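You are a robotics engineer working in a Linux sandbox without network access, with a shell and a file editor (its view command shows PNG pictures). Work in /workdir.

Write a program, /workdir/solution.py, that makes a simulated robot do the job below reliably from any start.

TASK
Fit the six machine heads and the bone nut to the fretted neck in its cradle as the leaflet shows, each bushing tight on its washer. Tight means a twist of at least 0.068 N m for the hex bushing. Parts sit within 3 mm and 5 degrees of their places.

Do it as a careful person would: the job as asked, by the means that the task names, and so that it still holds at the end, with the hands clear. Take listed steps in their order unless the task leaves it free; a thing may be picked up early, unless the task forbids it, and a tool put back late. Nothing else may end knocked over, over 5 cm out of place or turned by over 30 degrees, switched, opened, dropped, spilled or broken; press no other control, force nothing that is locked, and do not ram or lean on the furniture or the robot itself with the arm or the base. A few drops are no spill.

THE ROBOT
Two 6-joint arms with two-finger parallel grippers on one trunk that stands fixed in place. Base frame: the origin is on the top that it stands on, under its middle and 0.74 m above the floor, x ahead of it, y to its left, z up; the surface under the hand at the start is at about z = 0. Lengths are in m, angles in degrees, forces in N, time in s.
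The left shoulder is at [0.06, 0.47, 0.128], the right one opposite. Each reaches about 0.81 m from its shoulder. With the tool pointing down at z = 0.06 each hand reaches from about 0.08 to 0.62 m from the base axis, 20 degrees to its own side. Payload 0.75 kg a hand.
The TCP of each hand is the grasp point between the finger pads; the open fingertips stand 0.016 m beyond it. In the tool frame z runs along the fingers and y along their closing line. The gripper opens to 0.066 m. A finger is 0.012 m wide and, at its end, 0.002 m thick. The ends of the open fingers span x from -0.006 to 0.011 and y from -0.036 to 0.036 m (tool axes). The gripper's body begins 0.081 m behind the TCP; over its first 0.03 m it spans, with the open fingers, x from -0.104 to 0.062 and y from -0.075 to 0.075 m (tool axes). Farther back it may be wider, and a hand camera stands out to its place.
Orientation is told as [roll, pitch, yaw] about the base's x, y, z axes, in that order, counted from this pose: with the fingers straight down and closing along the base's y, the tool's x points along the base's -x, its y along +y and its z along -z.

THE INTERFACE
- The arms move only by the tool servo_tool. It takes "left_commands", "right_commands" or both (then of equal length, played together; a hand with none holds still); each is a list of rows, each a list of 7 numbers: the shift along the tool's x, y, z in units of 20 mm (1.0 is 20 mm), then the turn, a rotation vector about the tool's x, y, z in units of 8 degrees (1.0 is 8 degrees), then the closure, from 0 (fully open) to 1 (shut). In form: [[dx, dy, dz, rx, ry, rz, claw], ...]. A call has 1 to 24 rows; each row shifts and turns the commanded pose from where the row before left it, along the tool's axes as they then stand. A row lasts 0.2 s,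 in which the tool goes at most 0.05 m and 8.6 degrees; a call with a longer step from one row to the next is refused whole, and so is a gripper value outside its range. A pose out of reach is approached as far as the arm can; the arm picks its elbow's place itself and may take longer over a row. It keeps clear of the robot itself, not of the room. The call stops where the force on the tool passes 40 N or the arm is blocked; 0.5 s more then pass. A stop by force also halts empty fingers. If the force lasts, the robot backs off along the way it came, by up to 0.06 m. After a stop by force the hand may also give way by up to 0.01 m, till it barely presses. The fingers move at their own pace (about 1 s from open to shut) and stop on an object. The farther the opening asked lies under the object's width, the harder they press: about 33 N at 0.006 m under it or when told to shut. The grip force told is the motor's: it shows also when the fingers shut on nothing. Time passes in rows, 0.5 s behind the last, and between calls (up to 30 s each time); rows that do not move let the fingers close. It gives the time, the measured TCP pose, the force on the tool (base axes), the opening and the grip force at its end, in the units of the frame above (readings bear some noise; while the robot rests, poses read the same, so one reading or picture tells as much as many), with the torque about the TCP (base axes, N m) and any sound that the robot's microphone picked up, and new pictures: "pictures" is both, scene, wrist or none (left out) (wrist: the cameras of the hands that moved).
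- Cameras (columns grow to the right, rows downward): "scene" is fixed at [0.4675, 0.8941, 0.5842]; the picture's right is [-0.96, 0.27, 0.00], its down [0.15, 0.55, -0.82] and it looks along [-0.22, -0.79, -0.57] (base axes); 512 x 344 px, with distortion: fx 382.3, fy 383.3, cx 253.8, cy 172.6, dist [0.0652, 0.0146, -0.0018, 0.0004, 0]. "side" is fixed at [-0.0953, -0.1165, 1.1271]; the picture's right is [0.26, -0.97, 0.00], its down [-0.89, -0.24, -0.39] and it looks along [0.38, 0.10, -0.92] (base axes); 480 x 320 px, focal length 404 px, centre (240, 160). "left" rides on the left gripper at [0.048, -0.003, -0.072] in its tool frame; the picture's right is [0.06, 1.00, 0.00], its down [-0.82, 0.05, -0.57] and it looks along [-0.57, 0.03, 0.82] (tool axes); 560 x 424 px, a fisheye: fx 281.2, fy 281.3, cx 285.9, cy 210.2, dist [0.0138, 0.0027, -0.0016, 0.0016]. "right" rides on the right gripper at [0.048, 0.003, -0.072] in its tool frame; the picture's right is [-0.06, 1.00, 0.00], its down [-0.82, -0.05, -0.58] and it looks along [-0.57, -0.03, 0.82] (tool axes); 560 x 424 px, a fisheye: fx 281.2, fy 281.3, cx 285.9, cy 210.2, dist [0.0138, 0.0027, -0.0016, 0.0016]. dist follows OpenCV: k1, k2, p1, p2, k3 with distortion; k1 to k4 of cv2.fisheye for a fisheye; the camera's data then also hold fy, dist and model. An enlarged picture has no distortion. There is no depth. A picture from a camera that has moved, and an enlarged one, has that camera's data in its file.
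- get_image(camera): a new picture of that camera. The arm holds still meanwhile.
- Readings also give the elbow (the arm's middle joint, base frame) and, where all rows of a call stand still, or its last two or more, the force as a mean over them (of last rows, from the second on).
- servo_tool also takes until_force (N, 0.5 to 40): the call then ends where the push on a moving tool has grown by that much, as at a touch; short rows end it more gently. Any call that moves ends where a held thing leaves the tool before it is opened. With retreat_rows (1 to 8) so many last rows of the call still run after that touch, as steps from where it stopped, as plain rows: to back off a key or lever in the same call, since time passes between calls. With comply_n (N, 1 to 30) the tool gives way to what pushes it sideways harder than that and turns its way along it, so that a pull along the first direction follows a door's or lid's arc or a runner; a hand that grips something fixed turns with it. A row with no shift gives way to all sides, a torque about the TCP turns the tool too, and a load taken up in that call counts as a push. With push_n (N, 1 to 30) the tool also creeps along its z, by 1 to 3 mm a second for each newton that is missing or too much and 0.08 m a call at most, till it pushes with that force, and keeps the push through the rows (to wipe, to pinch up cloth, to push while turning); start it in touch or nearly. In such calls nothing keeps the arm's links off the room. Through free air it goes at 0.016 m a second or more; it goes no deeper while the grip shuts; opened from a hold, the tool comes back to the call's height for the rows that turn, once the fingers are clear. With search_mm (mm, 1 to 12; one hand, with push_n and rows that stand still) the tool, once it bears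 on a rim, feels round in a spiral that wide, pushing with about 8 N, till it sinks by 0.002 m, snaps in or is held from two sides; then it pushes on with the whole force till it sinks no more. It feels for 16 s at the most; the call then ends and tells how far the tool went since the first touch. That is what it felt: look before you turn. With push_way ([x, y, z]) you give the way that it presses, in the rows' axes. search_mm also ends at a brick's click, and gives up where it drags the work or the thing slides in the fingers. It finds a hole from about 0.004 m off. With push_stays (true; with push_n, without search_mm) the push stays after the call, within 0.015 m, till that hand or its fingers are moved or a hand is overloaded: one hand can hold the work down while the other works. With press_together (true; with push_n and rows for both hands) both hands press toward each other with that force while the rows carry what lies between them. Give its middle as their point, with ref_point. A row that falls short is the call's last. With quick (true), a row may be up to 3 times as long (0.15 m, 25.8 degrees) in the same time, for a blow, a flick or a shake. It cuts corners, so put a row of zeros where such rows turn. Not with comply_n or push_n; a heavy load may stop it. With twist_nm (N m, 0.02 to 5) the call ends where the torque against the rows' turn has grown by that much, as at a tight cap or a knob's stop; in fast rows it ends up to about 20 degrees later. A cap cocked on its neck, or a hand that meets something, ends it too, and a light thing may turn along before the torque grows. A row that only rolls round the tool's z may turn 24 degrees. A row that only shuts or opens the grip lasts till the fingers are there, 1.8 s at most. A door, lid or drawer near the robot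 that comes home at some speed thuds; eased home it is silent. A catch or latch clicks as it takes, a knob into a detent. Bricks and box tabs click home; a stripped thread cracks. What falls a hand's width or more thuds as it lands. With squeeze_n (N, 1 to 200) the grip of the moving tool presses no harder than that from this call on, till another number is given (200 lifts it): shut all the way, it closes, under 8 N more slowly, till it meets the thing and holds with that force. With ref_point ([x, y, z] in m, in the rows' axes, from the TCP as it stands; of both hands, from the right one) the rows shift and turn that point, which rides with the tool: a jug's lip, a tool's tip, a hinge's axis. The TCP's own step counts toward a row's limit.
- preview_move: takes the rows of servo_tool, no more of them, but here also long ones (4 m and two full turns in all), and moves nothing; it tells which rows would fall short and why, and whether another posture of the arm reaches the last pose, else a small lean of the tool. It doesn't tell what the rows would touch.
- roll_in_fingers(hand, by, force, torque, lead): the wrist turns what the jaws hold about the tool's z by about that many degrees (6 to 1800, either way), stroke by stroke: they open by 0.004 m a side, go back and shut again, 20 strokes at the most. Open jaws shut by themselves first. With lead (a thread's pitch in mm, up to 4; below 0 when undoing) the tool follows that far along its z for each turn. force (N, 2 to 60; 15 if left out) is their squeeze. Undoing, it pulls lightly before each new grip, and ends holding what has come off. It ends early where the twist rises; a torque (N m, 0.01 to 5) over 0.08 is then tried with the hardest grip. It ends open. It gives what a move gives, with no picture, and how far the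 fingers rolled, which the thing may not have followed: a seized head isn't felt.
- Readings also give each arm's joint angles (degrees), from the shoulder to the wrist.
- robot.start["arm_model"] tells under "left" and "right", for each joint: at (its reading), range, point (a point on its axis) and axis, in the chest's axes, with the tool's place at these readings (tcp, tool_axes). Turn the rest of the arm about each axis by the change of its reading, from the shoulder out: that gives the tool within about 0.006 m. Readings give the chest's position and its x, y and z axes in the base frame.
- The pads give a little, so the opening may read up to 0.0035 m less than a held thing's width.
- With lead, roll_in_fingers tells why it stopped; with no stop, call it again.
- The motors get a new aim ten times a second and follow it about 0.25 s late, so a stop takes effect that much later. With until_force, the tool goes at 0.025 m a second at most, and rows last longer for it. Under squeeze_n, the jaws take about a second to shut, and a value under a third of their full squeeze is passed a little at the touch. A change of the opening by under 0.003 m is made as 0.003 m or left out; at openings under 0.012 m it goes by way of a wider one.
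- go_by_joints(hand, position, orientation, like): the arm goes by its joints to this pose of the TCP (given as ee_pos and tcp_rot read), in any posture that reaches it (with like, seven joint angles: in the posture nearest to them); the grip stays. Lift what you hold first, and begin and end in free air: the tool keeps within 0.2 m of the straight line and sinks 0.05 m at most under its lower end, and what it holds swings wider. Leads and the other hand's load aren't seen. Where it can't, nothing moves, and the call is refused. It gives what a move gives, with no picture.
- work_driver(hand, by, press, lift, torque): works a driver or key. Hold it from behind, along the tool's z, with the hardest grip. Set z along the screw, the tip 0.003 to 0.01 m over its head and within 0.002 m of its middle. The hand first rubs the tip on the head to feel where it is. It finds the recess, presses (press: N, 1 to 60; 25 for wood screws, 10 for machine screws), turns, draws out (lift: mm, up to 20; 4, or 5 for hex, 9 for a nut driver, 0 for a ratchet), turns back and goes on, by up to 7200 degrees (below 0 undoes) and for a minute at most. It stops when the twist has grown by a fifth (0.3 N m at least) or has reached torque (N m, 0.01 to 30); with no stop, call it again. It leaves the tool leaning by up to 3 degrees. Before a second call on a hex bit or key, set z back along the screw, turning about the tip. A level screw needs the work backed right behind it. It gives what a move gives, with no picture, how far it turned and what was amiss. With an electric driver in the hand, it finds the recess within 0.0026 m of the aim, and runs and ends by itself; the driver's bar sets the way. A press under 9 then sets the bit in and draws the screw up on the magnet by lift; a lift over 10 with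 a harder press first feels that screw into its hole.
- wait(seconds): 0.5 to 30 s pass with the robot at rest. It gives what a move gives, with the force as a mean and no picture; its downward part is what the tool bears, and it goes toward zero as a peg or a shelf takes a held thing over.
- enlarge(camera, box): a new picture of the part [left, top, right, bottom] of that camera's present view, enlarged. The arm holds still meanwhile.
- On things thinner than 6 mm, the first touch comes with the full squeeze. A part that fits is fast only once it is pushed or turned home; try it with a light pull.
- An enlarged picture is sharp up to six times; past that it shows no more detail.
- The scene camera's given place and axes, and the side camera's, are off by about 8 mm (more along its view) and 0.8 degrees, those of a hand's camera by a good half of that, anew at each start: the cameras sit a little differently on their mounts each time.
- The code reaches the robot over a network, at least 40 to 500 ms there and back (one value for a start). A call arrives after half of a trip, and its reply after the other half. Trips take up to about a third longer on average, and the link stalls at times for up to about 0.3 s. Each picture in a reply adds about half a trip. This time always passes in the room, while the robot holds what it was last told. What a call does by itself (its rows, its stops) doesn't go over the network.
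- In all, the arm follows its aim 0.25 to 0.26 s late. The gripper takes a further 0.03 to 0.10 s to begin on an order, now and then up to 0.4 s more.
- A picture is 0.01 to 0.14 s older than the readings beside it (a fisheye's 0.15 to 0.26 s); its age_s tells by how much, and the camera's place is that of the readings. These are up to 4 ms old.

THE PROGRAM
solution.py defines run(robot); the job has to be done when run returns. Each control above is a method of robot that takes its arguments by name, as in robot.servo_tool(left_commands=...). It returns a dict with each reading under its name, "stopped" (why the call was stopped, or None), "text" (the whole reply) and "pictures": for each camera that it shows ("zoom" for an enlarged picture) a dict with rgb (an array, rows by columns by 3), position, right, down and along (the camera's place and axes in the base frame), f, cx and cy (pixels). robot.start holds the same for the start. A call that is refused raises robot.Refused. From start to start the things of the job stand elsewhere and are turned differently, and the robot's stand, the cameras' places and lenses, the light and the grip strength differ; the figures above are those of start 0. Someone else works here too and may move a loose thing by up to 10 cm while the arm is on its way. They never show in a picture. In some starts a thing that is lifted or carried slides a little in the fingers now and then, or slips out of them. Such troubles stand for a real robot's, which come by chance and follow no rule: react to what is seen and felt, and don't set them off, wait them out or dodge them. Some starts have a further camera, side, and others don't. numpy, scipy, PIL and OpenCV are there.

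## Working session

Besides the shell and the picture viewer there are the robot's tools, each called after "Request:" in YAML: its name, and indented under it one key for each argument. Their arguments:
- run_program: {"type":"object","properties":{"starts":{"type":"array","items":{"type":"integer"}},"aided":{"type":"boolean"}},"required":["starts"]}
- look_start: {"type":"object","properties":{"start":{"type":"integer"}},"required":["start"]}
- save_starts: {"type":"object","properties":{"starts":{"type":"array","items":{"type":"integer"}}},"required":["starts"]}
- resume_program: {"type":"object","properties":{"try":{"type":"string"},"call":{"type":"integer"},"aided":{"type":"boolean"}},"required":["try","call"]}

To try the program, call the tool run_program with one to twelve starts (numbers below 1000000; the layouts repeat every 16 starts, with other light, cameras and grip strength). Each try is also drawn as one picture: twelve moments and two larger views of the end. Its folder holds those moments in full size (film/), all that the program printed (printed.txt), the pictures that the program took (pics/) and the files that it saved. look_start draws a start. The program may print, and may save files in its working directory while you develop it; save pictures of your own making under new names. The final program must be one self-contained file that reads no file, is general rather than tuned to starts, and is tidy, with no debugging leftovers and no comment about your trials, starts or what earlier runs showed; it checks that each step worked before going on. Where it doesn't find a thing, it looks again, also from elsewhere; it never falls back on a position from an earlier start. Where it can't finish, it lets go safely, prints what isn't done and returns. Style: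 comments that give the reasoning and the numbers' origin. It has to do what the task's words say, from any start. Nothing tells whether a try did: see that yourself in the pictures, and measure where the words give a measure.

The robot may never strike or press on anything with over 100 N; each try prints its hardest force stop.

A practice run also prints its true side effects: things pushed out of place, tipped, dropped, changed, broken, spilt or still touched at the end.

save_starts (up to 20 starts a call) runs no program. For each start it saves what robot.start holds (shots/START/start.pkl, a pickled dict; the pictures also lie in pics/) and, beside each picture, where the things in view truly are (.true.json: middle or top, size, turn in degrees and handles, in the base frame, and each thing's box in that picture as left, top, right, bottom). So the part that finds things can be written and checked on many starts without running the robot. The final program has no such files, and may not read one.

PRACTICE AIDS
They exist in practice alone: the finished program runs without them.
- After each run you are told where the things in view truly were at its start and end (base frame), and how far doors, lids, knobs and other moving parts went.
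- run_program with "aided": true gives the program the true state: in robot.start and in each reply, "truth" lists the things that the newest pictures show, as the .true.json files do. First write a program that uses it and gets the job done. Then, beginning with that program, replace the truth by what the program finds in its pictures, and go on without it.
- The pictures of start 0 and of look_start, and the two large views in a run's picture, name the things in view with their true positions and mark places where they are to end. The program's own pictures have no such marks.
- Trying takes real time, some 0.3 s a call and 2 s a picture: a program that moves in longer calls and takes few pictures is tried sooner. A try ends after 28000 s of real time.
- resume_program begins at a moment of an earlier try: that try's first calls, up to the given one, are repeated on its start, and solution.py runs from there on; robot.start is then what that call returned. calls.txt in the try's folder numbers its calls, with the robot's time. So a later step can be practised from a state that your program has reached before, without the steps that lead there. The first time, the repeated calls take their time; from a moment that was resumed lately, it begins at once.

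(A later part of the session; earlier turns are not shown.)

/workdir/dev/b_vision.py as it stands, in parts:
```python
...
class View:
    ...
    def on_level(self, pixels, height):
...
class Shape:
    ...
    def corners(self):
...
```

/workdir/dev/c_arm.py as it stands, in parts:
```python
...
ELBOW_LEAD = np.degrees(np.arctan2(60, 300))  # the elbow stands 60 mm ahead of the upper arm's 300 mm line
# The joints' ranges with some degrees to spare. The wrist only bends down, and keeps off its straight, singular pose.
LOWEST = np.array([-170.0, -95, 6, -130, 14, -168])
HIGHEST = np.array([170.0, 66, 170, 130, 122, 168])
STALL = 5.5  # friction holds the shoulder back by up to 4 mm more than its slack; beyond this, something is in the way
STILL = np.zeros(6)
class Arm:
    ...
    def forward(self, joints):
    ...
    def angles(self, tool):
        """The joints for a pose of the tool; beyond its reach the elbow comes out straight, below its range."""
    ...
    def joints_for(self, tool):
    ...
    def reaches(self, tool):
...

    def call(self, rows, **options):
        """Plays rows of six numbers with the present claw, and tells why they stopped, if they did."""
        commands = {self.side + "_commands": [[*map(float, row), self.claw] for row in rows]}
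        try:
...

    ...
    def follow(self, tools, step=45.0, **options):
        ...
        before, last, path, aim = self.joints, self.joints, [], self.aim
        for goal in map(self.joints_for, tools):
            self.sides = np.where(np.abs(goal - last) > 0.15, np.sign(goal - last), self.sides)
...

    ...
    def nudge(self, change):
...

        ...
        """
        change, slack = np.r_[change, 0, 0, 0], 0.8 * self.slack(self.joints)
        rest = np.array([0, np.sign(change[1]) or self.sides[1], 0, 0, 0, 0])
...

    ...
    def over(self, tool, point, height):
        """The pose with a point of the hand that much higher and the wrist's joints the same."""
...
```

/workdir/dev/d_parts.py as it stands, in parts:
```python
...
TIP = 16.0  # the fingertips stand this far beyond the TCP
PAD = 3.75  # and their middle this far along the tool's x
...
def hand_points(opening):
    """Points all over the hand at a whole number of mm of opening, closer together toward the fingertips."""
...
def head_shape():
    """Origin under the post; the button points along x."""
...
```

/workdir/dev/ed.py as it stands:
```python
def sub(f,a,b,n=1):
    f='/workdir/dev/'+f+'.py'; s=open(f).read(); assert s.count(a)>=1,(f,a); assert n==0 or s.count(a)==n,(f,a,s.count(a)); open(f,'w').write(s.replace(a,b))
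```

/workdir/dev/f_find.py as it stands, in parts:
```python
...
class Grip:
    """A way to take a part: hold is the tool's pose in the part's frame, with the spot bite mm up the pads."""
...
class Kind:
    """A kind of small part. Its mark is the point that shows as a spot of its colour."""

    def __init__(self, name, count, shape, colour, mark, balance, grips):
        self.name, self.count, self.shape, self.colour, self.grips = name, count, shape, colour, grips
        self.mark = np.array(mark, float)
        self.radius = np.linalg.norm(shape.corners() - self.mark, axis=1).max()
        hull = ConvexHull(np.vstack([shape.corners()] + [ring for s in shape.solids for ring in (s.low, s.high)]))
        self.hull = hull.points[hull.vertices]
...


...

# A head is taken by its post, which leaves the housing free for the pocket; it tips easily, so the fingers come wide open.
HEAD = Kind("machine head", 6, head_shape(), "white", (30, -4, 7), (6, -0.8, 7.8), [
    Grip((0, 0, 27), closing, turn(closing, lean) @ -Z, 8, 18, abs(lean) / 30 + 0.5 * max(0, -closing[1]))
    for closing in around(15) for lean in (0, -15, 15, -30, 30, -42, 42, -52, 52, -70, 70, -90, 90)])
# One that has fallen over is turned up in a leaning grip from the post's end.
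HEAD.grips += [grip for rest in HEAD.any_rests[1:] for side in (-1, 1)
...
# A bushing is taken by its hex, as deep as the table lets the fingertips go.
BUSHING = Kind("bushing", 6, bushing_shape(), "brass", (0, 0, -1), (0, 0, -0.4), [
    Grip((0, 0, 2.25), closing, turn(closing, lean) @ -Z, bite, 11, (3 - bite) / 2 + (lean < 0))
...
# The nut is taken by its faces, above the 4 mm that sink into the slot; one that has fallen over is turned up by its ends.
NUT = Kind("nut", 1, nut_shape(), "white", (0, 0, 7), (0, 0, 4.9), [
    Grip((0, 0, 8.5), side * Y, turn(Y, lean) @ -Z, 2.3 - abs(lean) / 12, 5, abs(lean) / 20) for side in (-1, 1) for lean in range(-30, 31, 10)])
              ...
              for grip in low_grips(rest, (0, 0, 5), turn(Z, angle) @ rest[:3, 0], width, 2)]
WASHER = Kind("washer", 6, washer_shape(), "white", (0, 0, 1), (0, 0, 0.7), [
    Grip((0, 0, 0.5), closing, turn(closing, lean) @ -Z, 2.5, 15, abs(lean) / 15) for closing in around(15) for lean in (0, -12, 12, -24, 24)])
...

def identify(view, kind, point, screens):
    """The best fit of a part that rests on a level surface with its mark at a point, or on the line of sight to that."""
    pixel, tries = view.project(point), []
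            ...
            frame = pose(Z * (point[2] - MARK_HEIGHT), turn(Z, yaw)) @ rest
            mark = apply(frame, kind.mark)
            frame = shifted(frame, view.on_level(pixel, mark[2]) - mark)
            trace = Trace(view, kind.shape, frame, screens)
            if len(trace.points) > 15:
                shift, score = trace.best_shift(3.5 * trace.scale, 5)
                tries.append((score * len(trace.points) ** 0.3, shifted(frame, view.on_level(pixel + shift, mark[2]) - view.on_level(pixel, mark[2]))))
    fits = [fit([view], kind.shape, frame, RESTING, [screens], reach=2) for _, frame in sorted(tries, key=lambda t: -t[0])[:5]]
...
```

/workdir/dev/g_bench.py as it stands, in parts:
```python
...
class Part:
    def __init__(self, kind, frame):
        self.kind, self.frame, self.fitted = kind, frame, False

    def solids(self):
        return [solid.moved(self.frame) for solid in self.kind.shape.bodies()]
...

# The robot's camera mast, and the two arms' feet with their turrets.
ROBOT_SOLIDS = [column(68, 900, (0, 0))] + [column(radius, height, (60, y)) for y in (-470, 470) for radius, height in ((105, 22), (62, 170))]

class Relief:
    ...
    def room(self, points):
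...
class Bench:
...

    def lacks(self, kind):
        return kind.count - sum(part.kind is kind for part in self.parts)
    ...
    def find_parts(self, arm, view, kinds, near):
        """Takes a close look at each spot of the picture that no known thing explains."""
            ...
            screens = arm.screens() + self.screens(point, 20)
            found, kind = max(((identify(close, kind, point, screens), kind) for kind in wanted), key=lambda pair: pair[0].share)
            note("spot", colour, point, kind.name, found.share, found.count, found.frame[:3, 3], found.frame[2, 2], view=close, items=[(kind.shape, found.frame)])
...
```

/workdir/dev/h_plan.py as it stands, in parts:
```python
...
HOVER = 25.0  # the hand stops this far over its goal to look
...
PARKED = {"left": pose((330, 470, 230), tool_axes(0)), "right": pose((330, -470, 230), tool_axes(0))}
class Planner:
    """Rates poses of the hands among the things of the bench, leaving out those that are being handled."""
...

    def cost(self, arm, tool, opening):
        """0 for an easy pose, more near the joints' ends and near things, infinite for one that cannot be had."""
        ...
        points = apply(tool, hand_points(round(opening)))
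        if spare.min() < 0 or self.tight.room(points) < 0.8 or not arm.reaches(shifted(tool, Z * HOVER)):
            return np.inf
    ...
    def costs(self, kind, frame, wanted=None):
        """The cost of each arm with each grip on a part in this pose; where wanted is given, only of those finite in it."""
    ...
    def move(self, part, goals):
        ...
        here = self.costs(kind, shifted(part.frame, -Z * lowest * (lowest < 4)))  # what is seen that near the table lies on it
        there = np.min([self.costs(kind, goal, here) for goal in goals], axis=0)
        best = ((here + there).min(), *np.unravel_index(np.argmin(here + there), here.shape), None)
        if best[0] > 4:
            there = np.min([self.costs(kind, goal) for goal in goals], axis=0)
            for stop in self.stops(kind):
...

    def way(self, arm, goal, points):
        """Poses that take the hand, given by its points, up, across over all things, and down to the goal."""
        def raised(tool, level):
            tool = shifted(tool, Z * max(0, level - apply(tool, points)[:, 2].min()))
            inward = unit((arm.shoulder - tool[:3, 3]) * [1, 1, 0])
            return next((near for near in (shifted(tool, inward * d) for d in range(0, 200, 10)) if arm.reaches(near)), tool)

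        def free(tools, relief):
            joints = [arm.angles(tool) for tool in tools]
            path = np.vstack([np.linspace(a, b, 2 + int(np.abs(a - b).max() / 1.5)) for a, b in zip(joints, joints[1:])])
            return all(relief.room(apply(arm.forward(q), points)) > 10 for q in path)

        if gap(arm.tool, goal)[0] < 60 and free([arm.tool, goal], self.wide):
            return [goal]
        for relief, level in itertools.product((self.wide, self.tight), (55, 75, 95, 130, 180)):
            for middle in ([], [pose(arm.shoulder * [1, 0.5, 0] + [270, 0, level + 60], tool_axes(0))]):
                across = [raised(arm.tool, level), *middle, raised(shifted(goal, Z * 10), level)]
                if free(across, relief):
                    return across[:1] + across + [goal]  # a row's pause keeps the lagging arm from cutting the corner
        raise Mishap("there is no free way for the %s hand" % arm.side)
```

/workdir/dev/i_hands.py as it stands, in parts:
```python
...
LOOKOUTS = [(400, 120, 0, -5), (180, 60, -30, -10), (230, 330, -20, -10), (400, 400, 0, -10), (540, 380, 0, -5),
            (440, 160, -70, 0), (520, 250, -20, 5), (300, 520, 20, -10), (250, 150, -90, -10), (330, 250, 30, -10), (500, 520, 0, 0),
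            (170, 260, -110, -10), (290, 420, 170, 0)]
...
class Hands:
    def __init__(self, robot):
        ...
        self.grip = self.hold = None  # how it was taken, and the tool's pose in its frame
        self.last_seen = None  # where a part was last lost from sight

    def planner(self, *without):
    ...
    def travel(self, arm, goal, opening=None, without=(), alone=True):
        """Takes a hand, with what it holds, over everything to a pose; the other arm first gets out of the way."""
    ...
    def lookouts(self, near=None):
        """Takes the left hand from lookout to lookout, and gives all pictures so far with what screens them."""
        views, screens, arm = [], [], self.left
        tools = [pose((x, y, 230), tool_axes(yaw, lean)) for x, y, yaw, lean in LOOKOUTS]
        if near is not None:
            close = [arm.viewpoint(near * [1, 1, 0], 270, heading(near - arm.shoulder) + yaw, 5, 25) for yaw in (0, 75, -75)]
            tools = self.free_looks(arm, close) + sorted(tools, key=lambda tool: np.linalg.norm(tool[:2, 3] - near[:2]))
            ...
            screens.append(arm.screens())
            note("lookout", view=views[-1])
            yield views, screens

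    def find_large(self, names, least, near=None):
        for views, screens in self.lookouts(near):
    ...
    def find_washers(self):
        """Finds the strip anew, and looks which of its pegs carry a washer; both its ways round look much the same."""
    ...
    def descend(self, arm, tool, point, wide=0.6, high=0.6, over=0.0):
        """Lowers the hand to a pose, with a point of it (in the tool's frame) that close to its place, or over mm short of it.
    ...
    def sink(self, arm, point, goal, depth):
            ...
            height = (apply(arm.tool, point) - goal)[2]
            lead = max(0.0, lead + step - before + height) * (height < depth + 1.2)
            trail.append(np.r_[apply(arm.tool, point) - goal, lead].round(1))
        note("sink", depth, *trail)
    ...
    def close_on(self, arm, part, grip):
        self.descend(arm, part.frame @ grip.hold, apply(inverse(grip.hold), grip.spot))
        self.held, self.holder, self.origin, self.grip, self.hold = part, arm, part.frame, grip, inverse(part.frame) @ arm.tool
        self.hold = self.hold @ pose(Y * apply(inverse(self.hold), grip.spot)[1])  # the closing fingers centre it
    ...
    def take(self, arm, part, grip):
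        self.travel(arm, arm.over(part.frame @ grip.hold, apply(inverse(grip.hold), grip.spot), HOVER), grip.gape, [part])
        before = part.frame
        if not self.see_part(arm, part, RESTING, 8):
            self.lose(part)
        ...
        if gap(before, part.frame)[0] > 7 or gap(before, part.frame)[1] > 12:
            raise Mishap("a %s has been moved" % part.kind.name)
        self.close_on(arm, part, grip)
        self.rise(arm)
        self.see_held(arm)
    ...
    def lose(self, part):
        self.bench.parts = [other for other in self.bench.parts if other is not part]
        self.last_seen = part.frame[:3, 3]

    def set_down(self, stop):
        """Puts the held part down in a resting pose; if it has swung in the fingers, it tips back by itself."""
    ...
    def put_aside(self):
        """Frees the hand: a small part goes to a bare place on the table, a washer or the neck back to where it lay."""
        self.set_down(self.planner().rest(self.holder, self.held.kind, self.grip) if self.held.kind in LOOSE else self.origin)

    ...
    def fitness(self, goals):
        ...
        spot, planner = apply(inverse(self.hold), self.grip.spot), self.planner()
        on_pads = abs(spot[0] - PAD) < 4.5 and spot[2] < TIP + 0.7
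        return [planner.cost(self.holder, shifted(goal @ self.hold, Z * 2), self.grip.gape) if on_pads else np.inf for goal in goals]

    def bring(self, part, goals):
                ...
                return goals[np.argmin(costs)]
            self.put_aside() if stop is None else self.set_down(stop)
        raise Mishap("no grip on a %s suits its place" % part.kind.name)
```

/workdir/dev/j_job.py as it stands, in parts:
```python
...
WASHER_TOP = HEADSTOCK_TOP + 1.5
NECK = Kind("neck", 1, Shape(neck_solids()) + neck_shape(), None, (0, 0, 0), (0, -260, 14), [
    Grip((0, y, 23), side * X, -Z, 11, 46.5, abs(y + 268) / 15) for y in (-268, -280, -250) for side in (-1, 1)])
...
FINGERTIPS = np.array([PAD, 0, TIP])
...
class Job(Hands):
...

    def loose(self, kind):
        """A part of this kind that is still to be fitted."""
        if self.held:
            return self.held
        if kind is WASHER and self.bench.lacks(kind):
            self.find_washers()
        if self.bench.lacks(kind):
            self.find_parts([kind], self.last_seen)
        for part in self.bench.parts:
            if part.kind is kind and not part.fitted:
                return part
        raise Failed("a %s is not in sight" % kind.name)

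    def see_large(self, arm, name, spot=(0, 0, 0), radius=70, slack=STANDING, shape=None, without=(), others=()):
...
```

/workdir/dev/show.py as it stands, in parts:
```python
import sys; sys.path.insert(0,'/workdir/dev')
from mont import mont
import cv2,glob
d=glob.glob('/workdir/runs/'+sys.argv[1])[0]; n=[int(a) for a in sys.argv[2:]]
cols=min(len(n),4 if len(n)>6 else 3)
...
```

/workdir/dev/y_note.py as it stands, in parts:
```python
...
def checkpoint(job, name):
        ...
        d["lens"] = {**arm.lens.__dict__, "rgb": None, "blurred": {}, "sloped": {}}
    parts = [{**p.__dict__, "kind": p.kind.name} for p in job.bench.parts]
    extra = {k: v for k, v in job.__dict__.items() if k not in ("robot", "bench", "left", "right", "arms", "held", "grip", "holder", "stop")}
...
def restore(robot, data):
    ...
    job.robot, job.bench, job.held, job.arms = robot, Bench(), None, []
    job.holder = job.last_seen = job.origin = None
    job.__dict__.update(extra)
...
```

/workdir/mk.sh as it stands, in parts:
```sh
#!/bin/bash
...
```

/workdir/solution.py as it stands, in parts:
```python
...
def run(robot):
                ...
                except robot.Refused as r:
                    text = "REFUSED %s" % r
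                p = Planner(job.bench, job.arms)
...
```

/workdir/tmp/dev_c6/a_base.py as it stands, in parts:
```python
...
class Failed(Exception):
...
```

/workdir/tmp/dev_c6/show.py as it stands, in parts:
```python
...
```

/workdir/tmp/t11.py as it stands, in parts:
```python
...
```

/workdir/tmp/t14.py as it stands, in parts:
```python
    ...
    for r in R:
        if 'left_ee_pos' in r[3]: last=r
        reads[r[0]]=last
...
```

```bash
cd /workdir && grep -v "cost inf" runs/029_start40/log.txt | grep -v "every row" | cut -c1-170; echo; grep "robot's body" runs/029_start40/log.txt | cut -c1-60; grep -n "plan\|descend" runs/028_start40/log.txt | tail -14 | cut -c1-200;  python3 tmp/t11.py 028_start40 309 314 left
```

```text
34 160 90 0 q [ 35. -25. 154.   0.  51. -89.] cost 0.9 | left hand would fall short: row 3 (row 3: the arm would meet the robot's body; short by 0.042 m and 0.0 degrees; 
34 160 -90 0 q [ 33. -25. 154.   0.  51.  89.] cost 0.9 | left hand would fall short: row 3 (row 3: the arm would meet the robot's body; short by 0.045 m and 0.0 degrees;
-30 160 90 0 q [-29. -25. 154.   0.  51. -89.] cost 0.9 | left hand would fall short: row 3 (row 3: the arm would meet the robot's body; short by 0.036 m and 0.0 degrees;
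-30 160 -90 0 q [-31. -25. 154.   0.  51.  89.] cost 0.9 | left hand would fall short: row 3 (row 3: the arm would meet the robot's body; short by 0.038 m and 0.0 degrees
-70 160 90 0 q [-69. -25. 154.   0.  51. -89.] cost 0.9 | left hand would fall short: row 3 (row 3: the arm would meet the robot's body; short by 0.022 m and 0.0 degrees;
-70 160 -90 0 q [-71. -25. 154.   0.  51.  89.] cost 0.9 | left hand would fall short: row 3 (row 3: the arm would meet the robot's body; short by 0.016 m and 0.0 degrees

34 120 0 0 q [ 34. -35. 160.   0.  55.  -0.] cost inf | left
34 120 90 0 q [ 36. -36. 160.   0.  55. -88.] cost inf | lef
34 120 -90 0 q [ 32. -36. 160.   0.  55.  88.] cost inf | le
34 140 90 0 q [ 36. -30. 157.   0.  53. -88.] cost inf | lef
34 140 -90 0 q [ 32. -30. 157.   0.  53.  88.] cost inf | le
34 160 90 0 q [ 35. -25. 154.   0.  51. -89.] cost 0.9 | lef
34 160 -90 0 q [ 33. -25. 154.   0.  51.  89.] cost 0.9 | le
-30 120 0 0 q [-30. -35. 160.   0.  55.  -0.] cost inf | lef
-30 120 90 0 q [-28. -36. 160.   0.  55. -88.] cost inf | le
-30 120 -90 0 q [-32. -36. 160.   0.  55.  88.] cost inf | l
-30 140 90 0 q [-28. -30. 157.   0.  53. -88.] cost inf | le
-30 140 -90 0 q [-32. -30. 157.   0.  53.  88.] cost inf | l
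-30 160 90 0 q [-29. -25. 154.   0.  51. -89.] cost 0.9 | le
-30 160 -90 0 q [-31. -25. 154.   0.  51.  89.] cost 0.9 | l
-70 120 0 0 q [-70. -35. 160.   0.  55.   0.] cost inf | lef
-70 120 90 0 q [-68. -36. 160.   0.  55. -88.] cost inf | le
-70 120 -90 0 q [-72. -36. 160.   0.  55.  88.] cost inf | l
-70 140 90 0 q [-68. -30. 157.   0.  53. -88.] cost inf | le
-70 140 -90 0 q [-72. -30. 157.   0.  53.  88.] cost inf | l
-70 160 90 0 q [-69. -25. 154.   0.  51. -89.] cost 0.9 | le
-70 160 -90 0 q [-71. -25. 154.   0.  51.  89.] cost 0.9 | l
121:[191 346] plan machine head [378.95 555.74  -0.53] cost 0.00 direct left grip 26
123:[201 365] descend [ 1.2 -1.   7. ] [ 0.4 -0.9  5.4] [-0.3 -0.5  2.6] -> [-0.08  0.08  0.07] 0.45
130:[212 380] descend [2.3 3.5 4.6] [1.9 1.2 3.4] -> [0.07 0.04 1.73] 0.89
159:[254 448] plan machine head [235.96 283.55   0.1 ] cost 0.00 direct left grip 91
161:[264 468] descend [1.5 0.  6.4] [ 0.9 -0.2  5.9] [-0.6  0.7  1.7] -> [-0.38  0.3   0.13] 0.28
168:[275 486] descend [0.1 1.1 5.8] [0.6 0.1 5.4] -> [ 0.47 -0.3   1.95] 0.57
193:[311 540] plan machine head [170.71 544.91  -0.94] cost 1.16 direct left grip 156
196:[316 550] plan machine head [169.45 543.95  -1.91] cost 1.18 direct left grip 156
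199:[321 556] plan machine head [169.39 543.74  -2.23] cost 1.17 direct left grip 156
202:[326 561] plan machine head [169.36 543.87  -2.17] cost 1.17 direct left grip 156
205:[331 566] plan machine head [169.29 543.89  -2.04] cost 1.17 direct left grip 156
208:[336 571] plan machine head [169.25 543.68  -2.03] cost 1.17 direct left grip 156
211:[341 576] plan machine head [169.49 543.9   -2.01] cost 1.17 direct left grip 156
214:[346 582] plan machine head [168.88 543.82  -2.02] cost 1.17 direct left grip 156
312 t547.3 17 rows q [ 32.21 -56.01 159.35  -3.04  58.04  31.28] tcp [175.2 542.5  82.9] | aim before [-33.23  -0.67  89.93 -13.43  92.71 -62.88] [ 1  1  1  1 -1  1] F [ 0. -1.  4.]
314 t548.5 5 rows q [ 32.25 -54.89 159.5   -3.04  57.7   31.29] tcp [174.7 542.3  79.7] | aim before [ 32.36 -55.51 159.78  -2.8   57.75  31.4 ] [ 1  1 -1  1 -1  1] F [-2. -1.  4.]
```

```bash
cd /workdir && cat > tmp/e1.py <<'E'
exec(open('/workdir/dev/ed.py').read())
sub('c_arm','''# The joints' ranges with some degrees to spare. The wrist only bends down, and keeps off its straight, singular pose.
LOWEST = np.array([-170.0, -95, 6, -130, 14, -168])
HIGHEST = np.array([170.0, 66, 170, 130, 122, 168])''','''# The joints' ranges with some degrees to spare. The wrist only bends down, and keeps off its straight, singular pose.
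# So does the elbow, whose friction would read as over 40 N there; folded past 152 degrees, it takes the hand into the arm's foot.
LOWEST = np.array([-170.0, -95, 26, -130, 14, -168])
HIGHEST = np.array([170.0, 66, 152, 130, 122, 168])''')
sub('c_arm','''    def call(self, rows, **options):''','''    def drawn_in(self, tool):
        """The pose itself or, where the arm cannot stretch that far, the nearest one toward the shoulder."""
        inward = unit((self.shoulder - tool[:3, 3]) * [1, 1, 0])
        for distance in range(0, 200, 2):
            if np.all((self.joints_for(shifted(tool, inward * distance)) - [LOWEST, HIGHEST])[[0, 1, 1], [2, 1, 4]] * [-1, 1, 1] < 1):
                return shifted(tool, inward * distance)
        return tool

    def call(self, rows, **options):''')
sub('c_arm','for goal in map(self.joints_for, tools):','for goal in (self.joints_for(self.drawn_in(tool)) for tool in tools):')
sub('c_arm','change, slack = np.r_[change, 0, 0, 0], 0.8','change, slack = np.r_[np.clip(change, -2, 2), 0, 0, 0], 0.8')
sub('g_bench','''# The robot's camera mast, and the two arms' feet with their turrets.''','''# The robot's camera mast, and the two arms' feet with their turrets, of which it keeps 25 mm clear.''')
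sub('g_bench','((105, 22), (62, 170))','((105, 22), (88, 170))')
E
python3 tmp/e1.py
cat > tmp/probe.py <<'E'


def run(robot):
    job = Job(robot)
    out = open("log.txt", "w")
    rng = np.random.default_rng(int(1e4 * robot.start["left_ee_pos"][0]))
    p = Planner(job.bench, job.arms)
    job.travel(job.right, PARKED["right"], alone=False)
    for arm in job.arms:
        job.travel(arm, shifted(PARKED[arm.side], Y * (-200 if arm is job.left else 200)))
        n = 0
        while n < (300 if arm is job.left else 120):
            centre = np.r_[arm.shoulder[:2], 0] if rng.random() < 0.4 else np.zeros(3)
            tips = centre + turn(Z, rng.uniform(-100, 100))[:, 0] * rng.uniform(85, 220) + Z * rng.choice([2, 20])
            yaw, lean = rng.uniform(-180, 180), rng.choice([0, 0, 20, -20, 40, -40, 52, -52])
            tool = pose(tips, tool_axes(yaw, lean)) @ pose(-FINGERTIPS)
            cost = p.cost(arm, tool, 20)
            if not np.isfinite(cost):
                continue
            n += 1
            try:
                way = p.way(arm, arm.over(tool, FINGERTIPS, HOVER), hand_points(20))
            except Mishap:
                out.write("%s %s %d %d NOWAY\n" % (arm.side, tips.round(), yaw, lean))
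                continue
            joints = [arm.joints] + [arm.angles(t) for t in way[1:]]
            frames = [arm.read] + [arm.forward(q) for a, b in zip(joints, joints[1:]) for q in np.linspace(a, b, 1 + 22 // (len(joints) - 1))[1:]] + [tool]
            steps = [inverse(a) @ b for a, b in zip(frames, frames[1:])]
            rows = [[*map(float, np.r_[s[:3, 3] / 20, np.degrees(turn_vector(s[:3, :3])) / 8]), 0.7] for s in steps]
            try:
                text = robot.preview_move(**{arm.side + "_commands": rows})["text"]
            except robot.Refused as r:
                text = "REFUSED %s" % r
            out.write("%s %s %d %d q %s cost %.1f rows %d | %s\n" % (arm.side, tips.round(), yaw, lean, arm.angles(tool).round(), cost, len(rows), text.replace("\n", " / ")))
E
./mk.sh tmp/probe.py
```

```text
(no output)
```

Request:
run_program:
  starts: [40]

```text
start 40: the program ran to its end; ended at 101 s after 416 calls; force stops 0; side effects: none; picture: runs/030_start40/film.png
truly, at the start (base frame, m): fretted maple neck middle [0.41, -0.144, 0.014], turned -91.0 degrees; slotted bone nut middle [0.506, 0.047, 0.005], turned -102.0 degrees; machine head middle [0.374, 0.557, 0.02], turned 63.0 degrees; dished washer middle [0.457, 0.455, 0.018], turned -90.0 degrees; machine head middle [0.32, 0.285, 0.02], turned 98.0 degrees; dished washer middle [0.457, 0.421, 0.018], turned -90.0 degrees; machine head middle [0.451, 0.568, 0.02], turned -84.0 degrees; dished washer middle [0.457, 0.387, 0.018], turned -90.0 degrees; machine head middle [0.323, 0.391, 0.02], turned -13.0 degrees; dished washer middle [0.457, 0.353, 0.018], turned -90.0 degrees; machine head middle [0.174, 0.527, 0.02], turned -179.0 degrees; dished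 washer middle [0.457, 0.319, 0.018], turned -90.0 degrees; machine head middle [0.242, 0.292, 0.02], turned -15.0 degrees; hex bushing middle [0.573, 0.386, 0.005], turned -92.0 degrees; hex bushing middle [0.554, 0.526, 0.005], turned 46.0 degrees; hex bushing middle [0.487, 0.208, 0.005], turned 12.0 degrees
truly, at the end (base frame, m): fretted maple neck middle [0.41, -0.144, 0.014], turned -91.0 degrees; slotted bone nut middle [0.506, 0.047, 0.005], turned -102.0 degrees; machine head middle [0.374, 0.557, 0.02], turned 63.0 degrees; dished washer middle [0.457, 0.455, 0.018], turned -90.0 degrees; machine head middle [0.32, 0.285, 0.02], turned 98.0 degrees; dished washer middle [0.457, 0.421, 0.018], turned -90.0 degrees; machine head middle [0.451, 0.568, 0.02], turned -84.0 degrees; dished washer middle [0.457, 0.387, 0.018], turned -90.0 degrees; machine head middle [0.323, 0.391, 0.02], turned -13.0 degrees; dished washer middle [0.457, 0.353, 0.018], turned -90.0 degrees; machine head middle [0.174, 0.527, 0.02], turned -179.0 degrees; dished washer middle [0.457, 0.319, 0.018], turned -90.0 degrees; machine head middle [0.242, 0.292, 0.02], turned -15.0 degrees; dished washer middle [0.457, 0.285, 0.018], turned -90.0 degrees; hex bushing middle [0.573, 0.386, 0.005], turned -92.0 degrees; hex bushing middle [0.554, 0.526, 0.005], turned 46.0 degrees
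```

```bash
cd /workdir && grep -c "every row" runs/030_start40/log.txt; grep -v "every row" runs/030_start40/log.txt | sed 's/hand would fall short//; s/; no clear.*//; s/; another.*//' | cut -c1-190 | head -70
```

```text
392
left [205. 475.  20.] 124 52 q [ -29.   11.  137.   21.   81. -166.] cost 2.9 rows 22 | left : row 19, 20, 21 (row 19: the arm would meet the robot's body; short by 0.005 m and 0.0 degrees
left [ 57. 618.  20.] -13 52 q [132.   8. 142. -28.  77. 163.] cost 3.0 rows 22 | left : row 16, 17, 18, 19, 20, 21, 22 (row 16: the arm would meet the robot's body; short by 0.007 m and 0.0
left [ 150. -106.   20.] 139 0 NOWAY
left [ 85. 343.  20.] -143 -40 q [-113.   -1.  146.   20.   72.   18.] cost 2.6 rows 22 | left : row 18, 19, 20, 21, 22 (row 18: the arm would meet the robot's body; short by 0.015 m and 0.0
left [ 99. 641.  20.] -8 20 q [100. -17. 151. -23.  55. 124.] cost 1.9 rows 22 | left : row 21 (row 21: the arm would meet the robot's body; short by 0.005 m and 0.0 degrees
left [  95. -103.   20.] -88 0 NOWAY
left [154. 565.  20.] 161 40 q [  13.   -2.  145.   21.   73. -161.] cost 4.0 rows 22 | left : row 18, 19, 20, 21, 22 (row 18: the arm would meet the robot's body; short by 0.012 m and 0.0 d
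left [ 40. 162.  20.] 7 52 NOWAY
left [193. 519.  20.] 76 -40 q [ 48.   2. 141. -18.  73. -17.] cost 1.3 rows 22 | left : row 14, 15, 16, 17, 18, 19, 20, 21, 22 (row 14: the arm would meet the robot's body; short by 0.011 m
left [-11. 203.  20.] 27 52 NOWAY
left [ 42. 617.  20.] -31 20 q [113. -14. 148. -13.  63. 152.] cost 3.5 rows 22 | left : row 19, 20, 21, 22 (row 19: the arm would meet the robot's body; short by 0.011 m and 0.0 degrees
left [115. -97.  20.] 59 -40 NOWAY
left [124. 350.  20.] -178 40 q [-30.  -1. 145. -21.  73. 161.] cost 4.0 rows 22 | left : row 18, 19, 20, 21, 22 (row 18: the arm would meet the robot's body; short by 0.007 m and 0.0 degree
left [244. 478.  20.] -77 40 q [ 42.  -5. 149. -38.  64. 146.] cost 2.0 rows 22 | left : row 22 (row 22: the arm would meet the robot's body; short by 0.009 m and 4.0 degrees
left [-19. 130.  20.] 141 -40 NOWAY
left [ 92. 609.  20.] -168 40 q [  45.   -1.  144.   22.   73. -160.] cost 2.8 rows 22 | left : row 20, 21, 22 (row 20: the arm would meet the robot's body; short by 0.008 m and 0.0 degrees
right [ 212. -404.   20.] 113 -40 q [ 64.  -2. 148. -32.  67. -28.] cost 3.2 rows 22 | right : row 20, 21, 22 (row 20: the arm would meet the robot's body; short by 0.003 m and 0.0 degrees
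right [  48. -313.   20.] -19 40 q [124.   1. 142. -23.  73. 158.] cost 3.0 rows 22 | right : row 21, 22 (row 21: the arm would meet the robot's body; short by 0.009 m and 0.0 degrees
right [  55. -182.   20.] 149 -20 NOWAY
right [ 155. -609.   20.] 19 -20 q [-34. -13. 148. -19.  59. -42.] cost 3.2 rows 22 | right : row 21, 22 (row 21: the arm would meet the robot's body; short by 0.01 m and 0.0 degrees
right [  77. -620.   20.] 150 20 q [-67. -14. 148. -13.  63. 151.] cost 3.9 rows 22 | right : row 21, 22 (row 21: the arm would meet the robot's body; short by 0.006 m and 0.0 degrees
right [ 172. -566.   20.] -116 -40 q [-78.  -1. 146.  25.  70.  22.] cost 3.1 rows 22 | right : row 18, 19, 20, 21, 22 (row 18: the arm would meet the robot's body; short by 0.005 m and 0.0 
right [ 138. -314.   20.] -30 -20 q [ 39. -16. 151.  23.  55.  54.] cost 3.4 rows 22 | right : row 21, 22 (row 21: the arm would meet the robot's body; short by 0.004 m and 0.0 degrees
right [ 205. -372.   20.] -56 20 q [ 56. -16. 150. -22.  56. 127.] cost 3.4 rows 22 | right : row 21, 22 (row 21: the arm would meet the robot's body; short by 0.003 m and 0.0 degrees
right [177.  58.   2.] -176 0 NOWAY
right [ 154. -339.   20.] -8 -20 q [ 35. -12. 147.  16.  61.  34.] cost 3.2 rows 22 | right : row 21, 22 (row 21: the arm would meet the robot's body; short by 0.007 m and 0.0 degrees
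right [  76. -640.   20.] -1 52 q [-132.    5.  147.   39.   72. -158.] cost 3.4 rows 22 | right : row 21, 22 (row 21: the arm would meet the robot's body; short by 0.019 m and 1.0 degrees
right [ 117. -320.   20.] -172 20 q [  51.  -13.  148.   16.   61. -145.] cost 3.4 rows 22 | right : row 21, 22 (row 21: the arm would meet the robot's body; short by 0.006 m and 0.0 degrees
```

```bash
cd /workdir && cat > tmp/e2.py <<'E'
exec(open('/workdir/dev/ed.py').read())
sub('g_bench','((105, 22), (88, 170))','((105, 22), (88, 215))')
s=open('/workdir/dev/h_plan.py').read()
a=s.index('    def way(self')
s=s[:a]+'''    def way(self, arm, goal, points):
        """Poses that take the hand, given by its points, up, across over all things, and down to the goal."""
        def raised(tool, level):
            return arm.drawn_in(shifted(tool, Z * max(0, level - apply(tool, points)[:, 2].min())))

        def free(tools, relief):
            joints = [arm.angles(tool) for tool in tools]
            path = np.vstack([np.linspace(a, b, 2 + int(np.abs(a - b).max() / 1.5)) for a, b in zip(joints, joints[1:])])
            return all(relief.room(apply(arm.forward(q), points)) > 10 for q in path)

        if gap(arm.tool, goal)[0] < 60 and free([arm.tool, goal], self.wide):
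            return [goal]
        middle = arm.shoulder * [1, 0.5, 0] + [270, 0, 0]
        for relief, level in itertools.product((self.wide, self.tight), (55, 75, 95, 130, 180)):
            first, last = raised(arm.tool, level), raised(shifted(goal, Z * 10), level)
            via = pose(middle + Z * (level + 60), tool_axes(0))
            # Beside the mast the hand has to step out toward the open table before it can turn.
            out, back = (arm.drawn_in(shifted(end, 50 * (unit(end[:3, 3]) + unit(middle - end[:3, 3])) * [1, 1, 0])) for end in (first, last))
            for detour in ([], [via], [out, back], [out, via, back]):
                if free([first, *detour, last], relief):
                    return [first, first, *detour, last, goal]  # a row's pause keeps the lagging arm from cutting the corner
        raise Mishap("there is no free way for the %s hand" % arm.side)
'''
open('/workdir/dev/h_plan.py','w').write(s)
E
python3 tmp/e2.py
cat > tmp/t22.py <<'E'
exec(open('/workdir/dev/dbg.py').read())
job=offline('028_start33','0')
job.bench.parts=[]
p = Planner(job.bench, job.arms); rng=np.random.default_rng(1)
for arm in job.arms:
    n=bad=0; t0=time.time()
    while n<200:
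        tips = turn(Z, rng.uniform(-80, 80))[:, 0] * rng.uniform(85, 220) + Z * rng.choice([2, 20])
        yaw, lean = rng.uniform(-180, 180), rng.choice([0, 0, 20, -20, 40, -40, 52, -52])
        tool = pose(tips, tool_axes(yaw, lean)) @ pose(-FINGERTIPS)
        cost = p.cost(arm, tool, 20)
        if not np.isfinite(cost): continue
        n+=1
        other=pose((300,50,100),tool_axes(rng.uniform(-90,90)+heading(np.array([300,50,0])-arm.shoulder)))
        res=[]
        for a,b in ((other,arm.over(tool,FINGERTIPS,HOVER)),(shifted(tool,Z*HOVER),other)):
            arm.joints=arm.joints_for(a)
            try: res.append(len(p.way(arm,b,hand_points(20))))
            except Mishap: res.append(None)
        if None in res: bad+=1; print(arm.side,tips.round(),round(yaw),lean,round(cost,1),res)
    print(arm.side,bad,time.time()-t0)
E
python3 tmp/t22.py; grep -n "^\[34[0-9] " runs/028_start33/log.txt | head -8 | cut -c1-150
```

```text
left [125. -95.   2.] -148 0 1.6 [None, 4]
left 1 6.765405178070068
right [ 144. -158.   20.] -79 40 3.2 [None, 4]
right [134.  78.  20.] 105 0 1.7 [None, 4]
right [169.  70.  20.] -158 0 1.5 [None, 4]
right 3 10.081091165542603
213:[341 478] see 0.94 288 moved [-0.59  1.83  2.46] [ 0.99 -0.03 -0.  ] #113
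214:[344 482] descend [-0.4 -0.1  3.9] [-0.4 -0.1  3.9] [ 0.1 -0.   2.2] -> [ 0.08 -0.35 -0.25] 0.35
215:[345 483] gripped 3.90 30.00
216:[347 485] see 0.95 200 moved [ 0.56 -1.69 -2.45] [-1.74 -3.09  0.66] #114
217:[347 485] in hand True [1.54 0.26 2.24] [2.44 2.16 0.13]
218:[347 485] MISHAP there is no free way for the left hand
219:[348 487] MISHAP there is no free way for the left hand
220:[349 488] MISHAP there is no free way for the left hand
```

```bash
cd /workdir && grep " spot " runs/028_start40/log.txt | grep "\[ *1[5-9][0-9]\.[0-9]* *5" | cut -c1-170; python3 dev/show.py 028_start40 32 33 47 121 151 $(grep " spot " runs/028_start40/log.txt | tail -1 | sed 's/.*#//')
```

```text
[65 124] spot white [169.83 544.19   6.  ] machine head 0.60 94 [174.23 528.97  29.38] -0.73 #33
[84 152] spot white [169.64 544.07   6.  ] machine head 0.46 139 [173.49 510.58  11.76] -0.23 #47
[90 166] spot white [144.23 539.46   6.  ] machine head 0.46 96 [165.3  508.63  10.85] 0.01 #51
[92 166] spot brass [185.75 419.7    6.  ] bushing 0.98 56 [184.85 422.97   5.44] 0.14 #53
[106 197] spot white [169.78 544.42   6.  ] machine head 0.61 94 [173.57 530.5   28.16] -0.72 #60
[118 217] spot white [169.88 544.42   6.  ] machine head 0.49 137 [172.13 510.68   9.79] 0.02 #67
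[125 231] spot white [147.01 535.24   6.  ] machine head 0.46 102 [165.22 508.64  10.66] 0.01 #72
[167 298] spot white [169.97 544.2    6.  ] machine head 0.62 92 [174.19 529.63  28.77] -0.73 #87
[179 318] spot white [170.07 544.53   6.  ] machine head 0.50 132 [173.24 509.74  11.05] -0.21 #94
[185 332] spot white [145.41 536.27   6.  ] machine head 0.50 107 [175.67 510.75  11.82] -0.25 #98
[229 399] spot white [169.5  544.15   6.  ] machine head 0.60 90 [173.73 529.55  29.  ] -0.72 #113
[241 419] spot white [169.3  538.83   6.  ] machine head 0.49 95 [140.68 544.82  10.41] 0.01 #120
[242 419] spot white [170.72 551.33   6.  ] machine head 0.54 186 [168.05 519.4   -1.03] 1.00 #121
[247 433] spot white [146.64 535.12   6.  ] machine head 0.48 110 [177.09 509.98  12.62] -0.28 #124
[292 507] spot white [169.15 542.62   6.  ] machine head 0.57 94 [174.09 529.37  29.3 ] -0.72 #139
[304 526] spot white [170.4  543.17   6.  ] machine head 0.52 138 [173.92 509.28  11.41] -0.22 #146
[310 540] spot white [144.69 538.28   6.  ] machine head 0.45 98 [163.46 509.71  10.12] -0.00 #150
[311 540] spot white [166.87 514.39   6.  ] machine head 0.94 125 [170.71 544.91  -0.94] 1.00 #151
```

View /workdir/tmp/a.png

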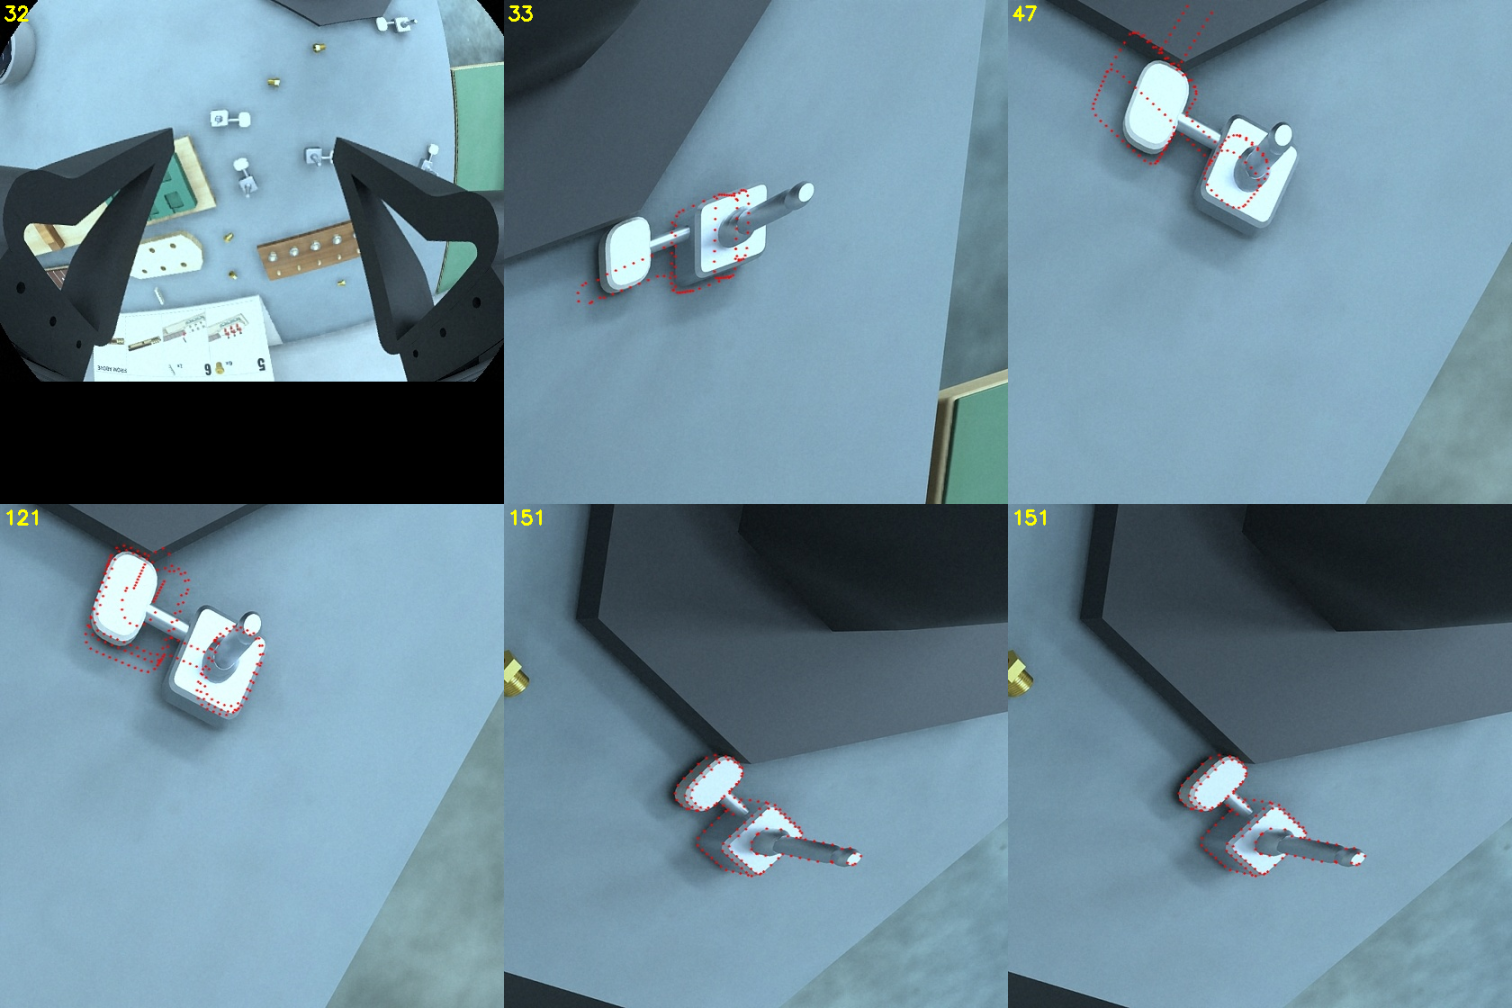

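```bash
cd /workdir && cat > tmp/e3.py <<'E'
exec(open('/workdir/dev/ed.py').read())
# marks
sub('f_find','''    """A kind of small part. Its mark is the point that shows as a spot of its colour."""

    def __init__(self, name, count, shape, colour, mark, balance, grips):
        self.name, self.count, self.shape, self.colour, self.grips = name, count, shape, colour, grips
        self.mark = np.array(mark, float)
        self.radius = np.linalg.norm(shape.corners() - self.mark, axis=1).max()
''','''    """A kind of small part. Its marks are the points that show as spots of its colour."""

    def __init__(self, name, count, shape, colour, marks, balance, grips):
        self.name, self.count, self.shape, self.colour, self.marks = name, count, shape, colour, marks
        self.fitting, self.grips = grips, list(grips)  # it is only fitted in the grips given here; more are added to move it
        self.radius = np.linalg.norm(shape.corners() - marks[0], axis=1).max()
''')
sub('f_find','''HEAD = Kind("machine head", 6, head_shape(), "white", (30, -4, 7), (6, -0.8, 7.8), [
    Grip((0, 0, 27), closing, turn(closing, lean) @ -Z, 8, 18, abs(lean) / 30 + 0.5 * max(0, -closing[1]))
    for closing in around(15) for lean in (0, -15, 15, -30, 30, -42, 42, -52, 52, -70, 70, -90, 90)])
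''','''HEAD = Kind("machine head", 6, head_shape(), "white", [(30, -4, 7), (0, 0, 10)], (6, -0.8, 7.8), post_grips(0, -15, 15, -30))
HEAD.grips += post_grips(30, -42, 42, -52, 52, -70, 70, -90, 90)  # these reach farther, but hide the housing from the camera
''')
sub('f_find','''# A head is taken by its post, which leaves the housing free for the pocket; it tips easily, so the fingers come wide open.
''','''def post_grips(*leans):
    """A head is taken by its post, which leaves the housing free for the pocket; it tips easily, so the fingers come wide open."""
    return [Grip((0, 0, 27), closing, turn(closing, lean) @ -Z, 8, 18, abs(lean) / 30 + 0.5 * max(0, -closing[1]))
            for closing in around(15) for lean in leans]


''')
sub('f_find','"brass", (0, 0, -1),','"brass", [(0, 0, -1)],')
sub('f_find','"white", (0, 0, 7),','"white", [(0, 0, 7)],')
sub('f_find','"white", (0, 0, 1),','"white", [(0, 0, 1)],')
sub('j_job','None, (0, 0, 0), (0, -260, 14)','None, [(0, 0, 0)], (0, -260, 14)')
sub('f_find','''def identify(view, kind, point, screens):
    """The best fit of a part that rests on a level surface with its mark at a point, or on the line of sight to that."""''','''def identify(view, kind, mark, point, screens):
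    """The best fit of a part that rests on a level surface with a mark at a point, or on the line of sight to that."""''')
sub('f_find','''            mark = apply(frame, kind.mark)
            frame = shifted(frame, view.on_level(pixel, mark[2]) - mark)
''','''            level = apply(frame, mark)[2]
            frame = shifted(frame, view.on_level(pixel, level) - apply(frame, mark))
''')
sub('f_find','view.on_level(pixel + shift, mark[2]) - view.on_level(pixel, mark[2])','view.on_level(pixel + shift, level) - view.on_level(pixel, level)')
s=open('/workdir/dev/g_bench.py').read()
a=s.index('            found, kind = max(((identify')
s=s[:a]+'''            for kind, mark in [(kind, mark) for kind in wanted for mark in kind.marks]:
                found = identify(close, kind, mark, point, screens)
                note("spot", colour, point, kind.name, found.share, found.count, found.frame[:3, 3], found.frame[2, 2], view=close, items=[(kind.shape, found.frame)])
                twice = any(np.linalg.norm(part.frame[:2, 3] - found.frame[:2, 3]) < 9 for part in self.parts)
                if found.share > (0.76 if kind is HEAD else 0.85) and not twice:  # a plain shape fits other things more easily
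                    self.parts.insert(0, Part(kind, found.frame))  # a part that has fallen may lie in the others' way, so it goes first
                    break
'''
open('/workdir/dev/g_bench.py','w').write(s)
# failed grips
sub('g_bench','''        self.kind, self.frame, self.fitted = kind, frame, False
''','''        self.kind, self.frame, self.fitted = kind, frame, False
        self.setbacks = []  # the arms and grips with which it went badly
''')
sub('h_plan','''    def cost(self, arm, tool, opening):''','''    def cost(self, arm, tool, opening, hover=HOVER):''')
sub('h_plan','not arm.reaches(shifted(tool, Z * HOVER))','not arm.reaches(shifted(tool, Z * hover))')
sub('h_plan','''        there = np.min([self.costs(kind, goal, here) for goal in goals], axis=0)
''','''        for arm, tried in part.setbacks:
            here[self.arms.index(arm)] += [2.5 * (gap(grip.hold, tried.hold)[1] < 25) for grip in kind.grips]
        unfit = np.array([[0 if grip in kind.fitting else np.inf for grip in kind.grips]] * 2)
        there = np.min([self.costs(kind, goal, here + unfit) for goal in goals], axis=0)
''')
sub('h_plan','there = np.min([self.costs(kind, goal) for goal in goals], axis=0)','there = np.min([self.costs(kind, goal, unfit) for goal in goals], axis=0)')
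sub('i_hands','''        on_pads = abs(spot[0] - PAD) < 4.5 and spot[2] < TIP + 0.7
        return [planner.cost(self.holder, shifted(goal @ self.hold, Z * 2), self.grip.gape) if on_pads else np.inf for goal in goals]''',
'''        sound = self.grip in self.held.kind.fitting and abs(spot[0] - PAD) < 4.5 and spot[2] < TIP + 0.7
        return [planner.cost(self.holder, shifted(goal @ self.hold, Z * 2), self.grip.gape, 10) if sound else np.inf for goal in goals]''')
sub('i_hands','''        self.travel(arm, arm.over(part.frame @ grip.hold, apply(inverse(grip.hold), grip.spot), HOVER), grip.gape, [part])
        before = part.frame
''','''        part.setbacks.append((arm, grip))  # so that another grip is preferred if this ends in a mishap
        self.travel(arm, arm.over(part.frame @ grip.hold, apply(inverse(grip.hold), grip.spot), HOVER), grip.gape, [part])
        before = part.frame
''')
sub('i_hands','''            raise Mishap("a %s has been moved" % part.kind.name)
        self.close_on(arm, part, grip)
''','''            part.setbacks.clear()
            raise Mishap("a %s has been moved" % part.kind.name)
        self.close_on(arm, part, grip)
        part.setbacks.pop()
''')
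sub('i_hands','''            self.put_aside() if stop is None else self.set_down(stop)
''','''            self.put_aside() if stop is None else self.set_down(stop)
''')
sub('i_hands','''        self.set_down(self.planner().rest(self.holder, self.held.kind, self.grip) if''','''        self.held.setbacks.append((self.holder, self.grip))
        self.set_down(self.planner().rest(self.holder, self.held.kind, self.grip) if''')
sub('i_hands','''        self.descend(arm, part.frame @ grip.hold, apply(inverse(grip.hold), grip.spot))
''','''        point = apply(inverse(grip.hold), grip.spot)
        self.descend(arm, part.frame @ grip.hold, point)
        if np.linalg.norm(apply(arm.tool, point) - apply(part.frame, grip.spot)) > 4:
            raise Mishap("the fingers do not get to the %s" % part.kind.name)
''')
# sink
sub('i_hands','''            lead = max(0.0, lead + step - before + height) * (height < depth + 1.2)
''','''            lead = max(0.0, lead + step - before + height) * (height < depth + 1.2 or before - height < 0.7)
''')
# search only once after a loss
sub('i_hands','''        self.last_seen = None  # where a part was last lost from sight
''','''        self.last_seen, self.sought = None, True  # where a part was last lost from sight, and whether it was sought since
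        self.rounds = 0  # of the lookouts
''')
sub('i_hands','''        self.last_seen = part.frame[:3, 3]
''','''        self.last_seen, self.sought = part.frame[:3, 3], False
''')
sub('j_job','''        if kind is WASHER and self.bench.lacks(kind):
            self.find_washers()
        if self.bench.lacks(kind):
            self.find_parts([kind], self.last_seen)
        for part in self.bench.parts:
            if part.kind is kind and not part.fitted:
                return part
        raise Failed("a %s is not in sight" % kind.name)
''','''        if not self.sought or not self.bench.loose(kind):
            if kind is WASHER:
                self.find_washers()
            if self.bench.lacks(kind):
                self.find_parts([kind], self.last_seen)
            self.sought = True
        if not self.bench.loose(kind):
            raise Mishap("a %s is not in sight" % kind.name)
        return self.bench.loose(kind)[0]
''')
sub('g_bench','''    def lacks(self, kind):''','''    def loose(self, kind):
        return [part for part in self.parts if part.kind is kind and not part.fitted]

    def lacks(self, kind):''')
sub('i_hands','''        views, screens, arm = [], [], self.left
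        tools = [pose((x, y, 230), tool_axes(yaw, lean)) for x, y, yaw, lean in LOOKOUTS]
''','''        views, screens, arm = [], [], self.left
        swing = (0, 25, -25)[self.rounds % 3]  # each round sees things a little differently, past the fingers
        tools = [pose((x, y, 230), tool_axes(yaw + swing, lean)) for x, y, yaw, lean in LOOKOUTS]
''')
sub('i_hands','heading(near - arm.shoulder) + yaw, 5, 25) for yaw in (0, 75, -75)]','heading(near - arm.shoulder) + yaw + swing, 5, 25) for yaw in (0, 75, -75)]')
sub('i_hands','''            note("lookout", view=views[-1])
            yield views, screens
''','''            note("lookout", view=views[-1])
            yield views, screens
        self.rounds += 1
''')
sub('y_note','job.holder = job.last_seen = job.origin = None','job.holder = job.last_seen = job.origin = None; job.sought = True; job.rounds = 0')
sub('y_note','''parts = [{**p.__dict__, "kind": p.kind.name} for''','''parts = [{**p.__dict__, "kind": p.kind.name, "setbacks": []} for''')
E
python3 tmp/e3.py; grep -n "\.mark\b\|identify(" dev/*.py tmp/t18.py
```

```text
dev/f_find.py:187:def identify(view, kind, mark, point, screens):
dev/g_bench.py:127:                found = identify(close, kind, mark, point, screens)
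```

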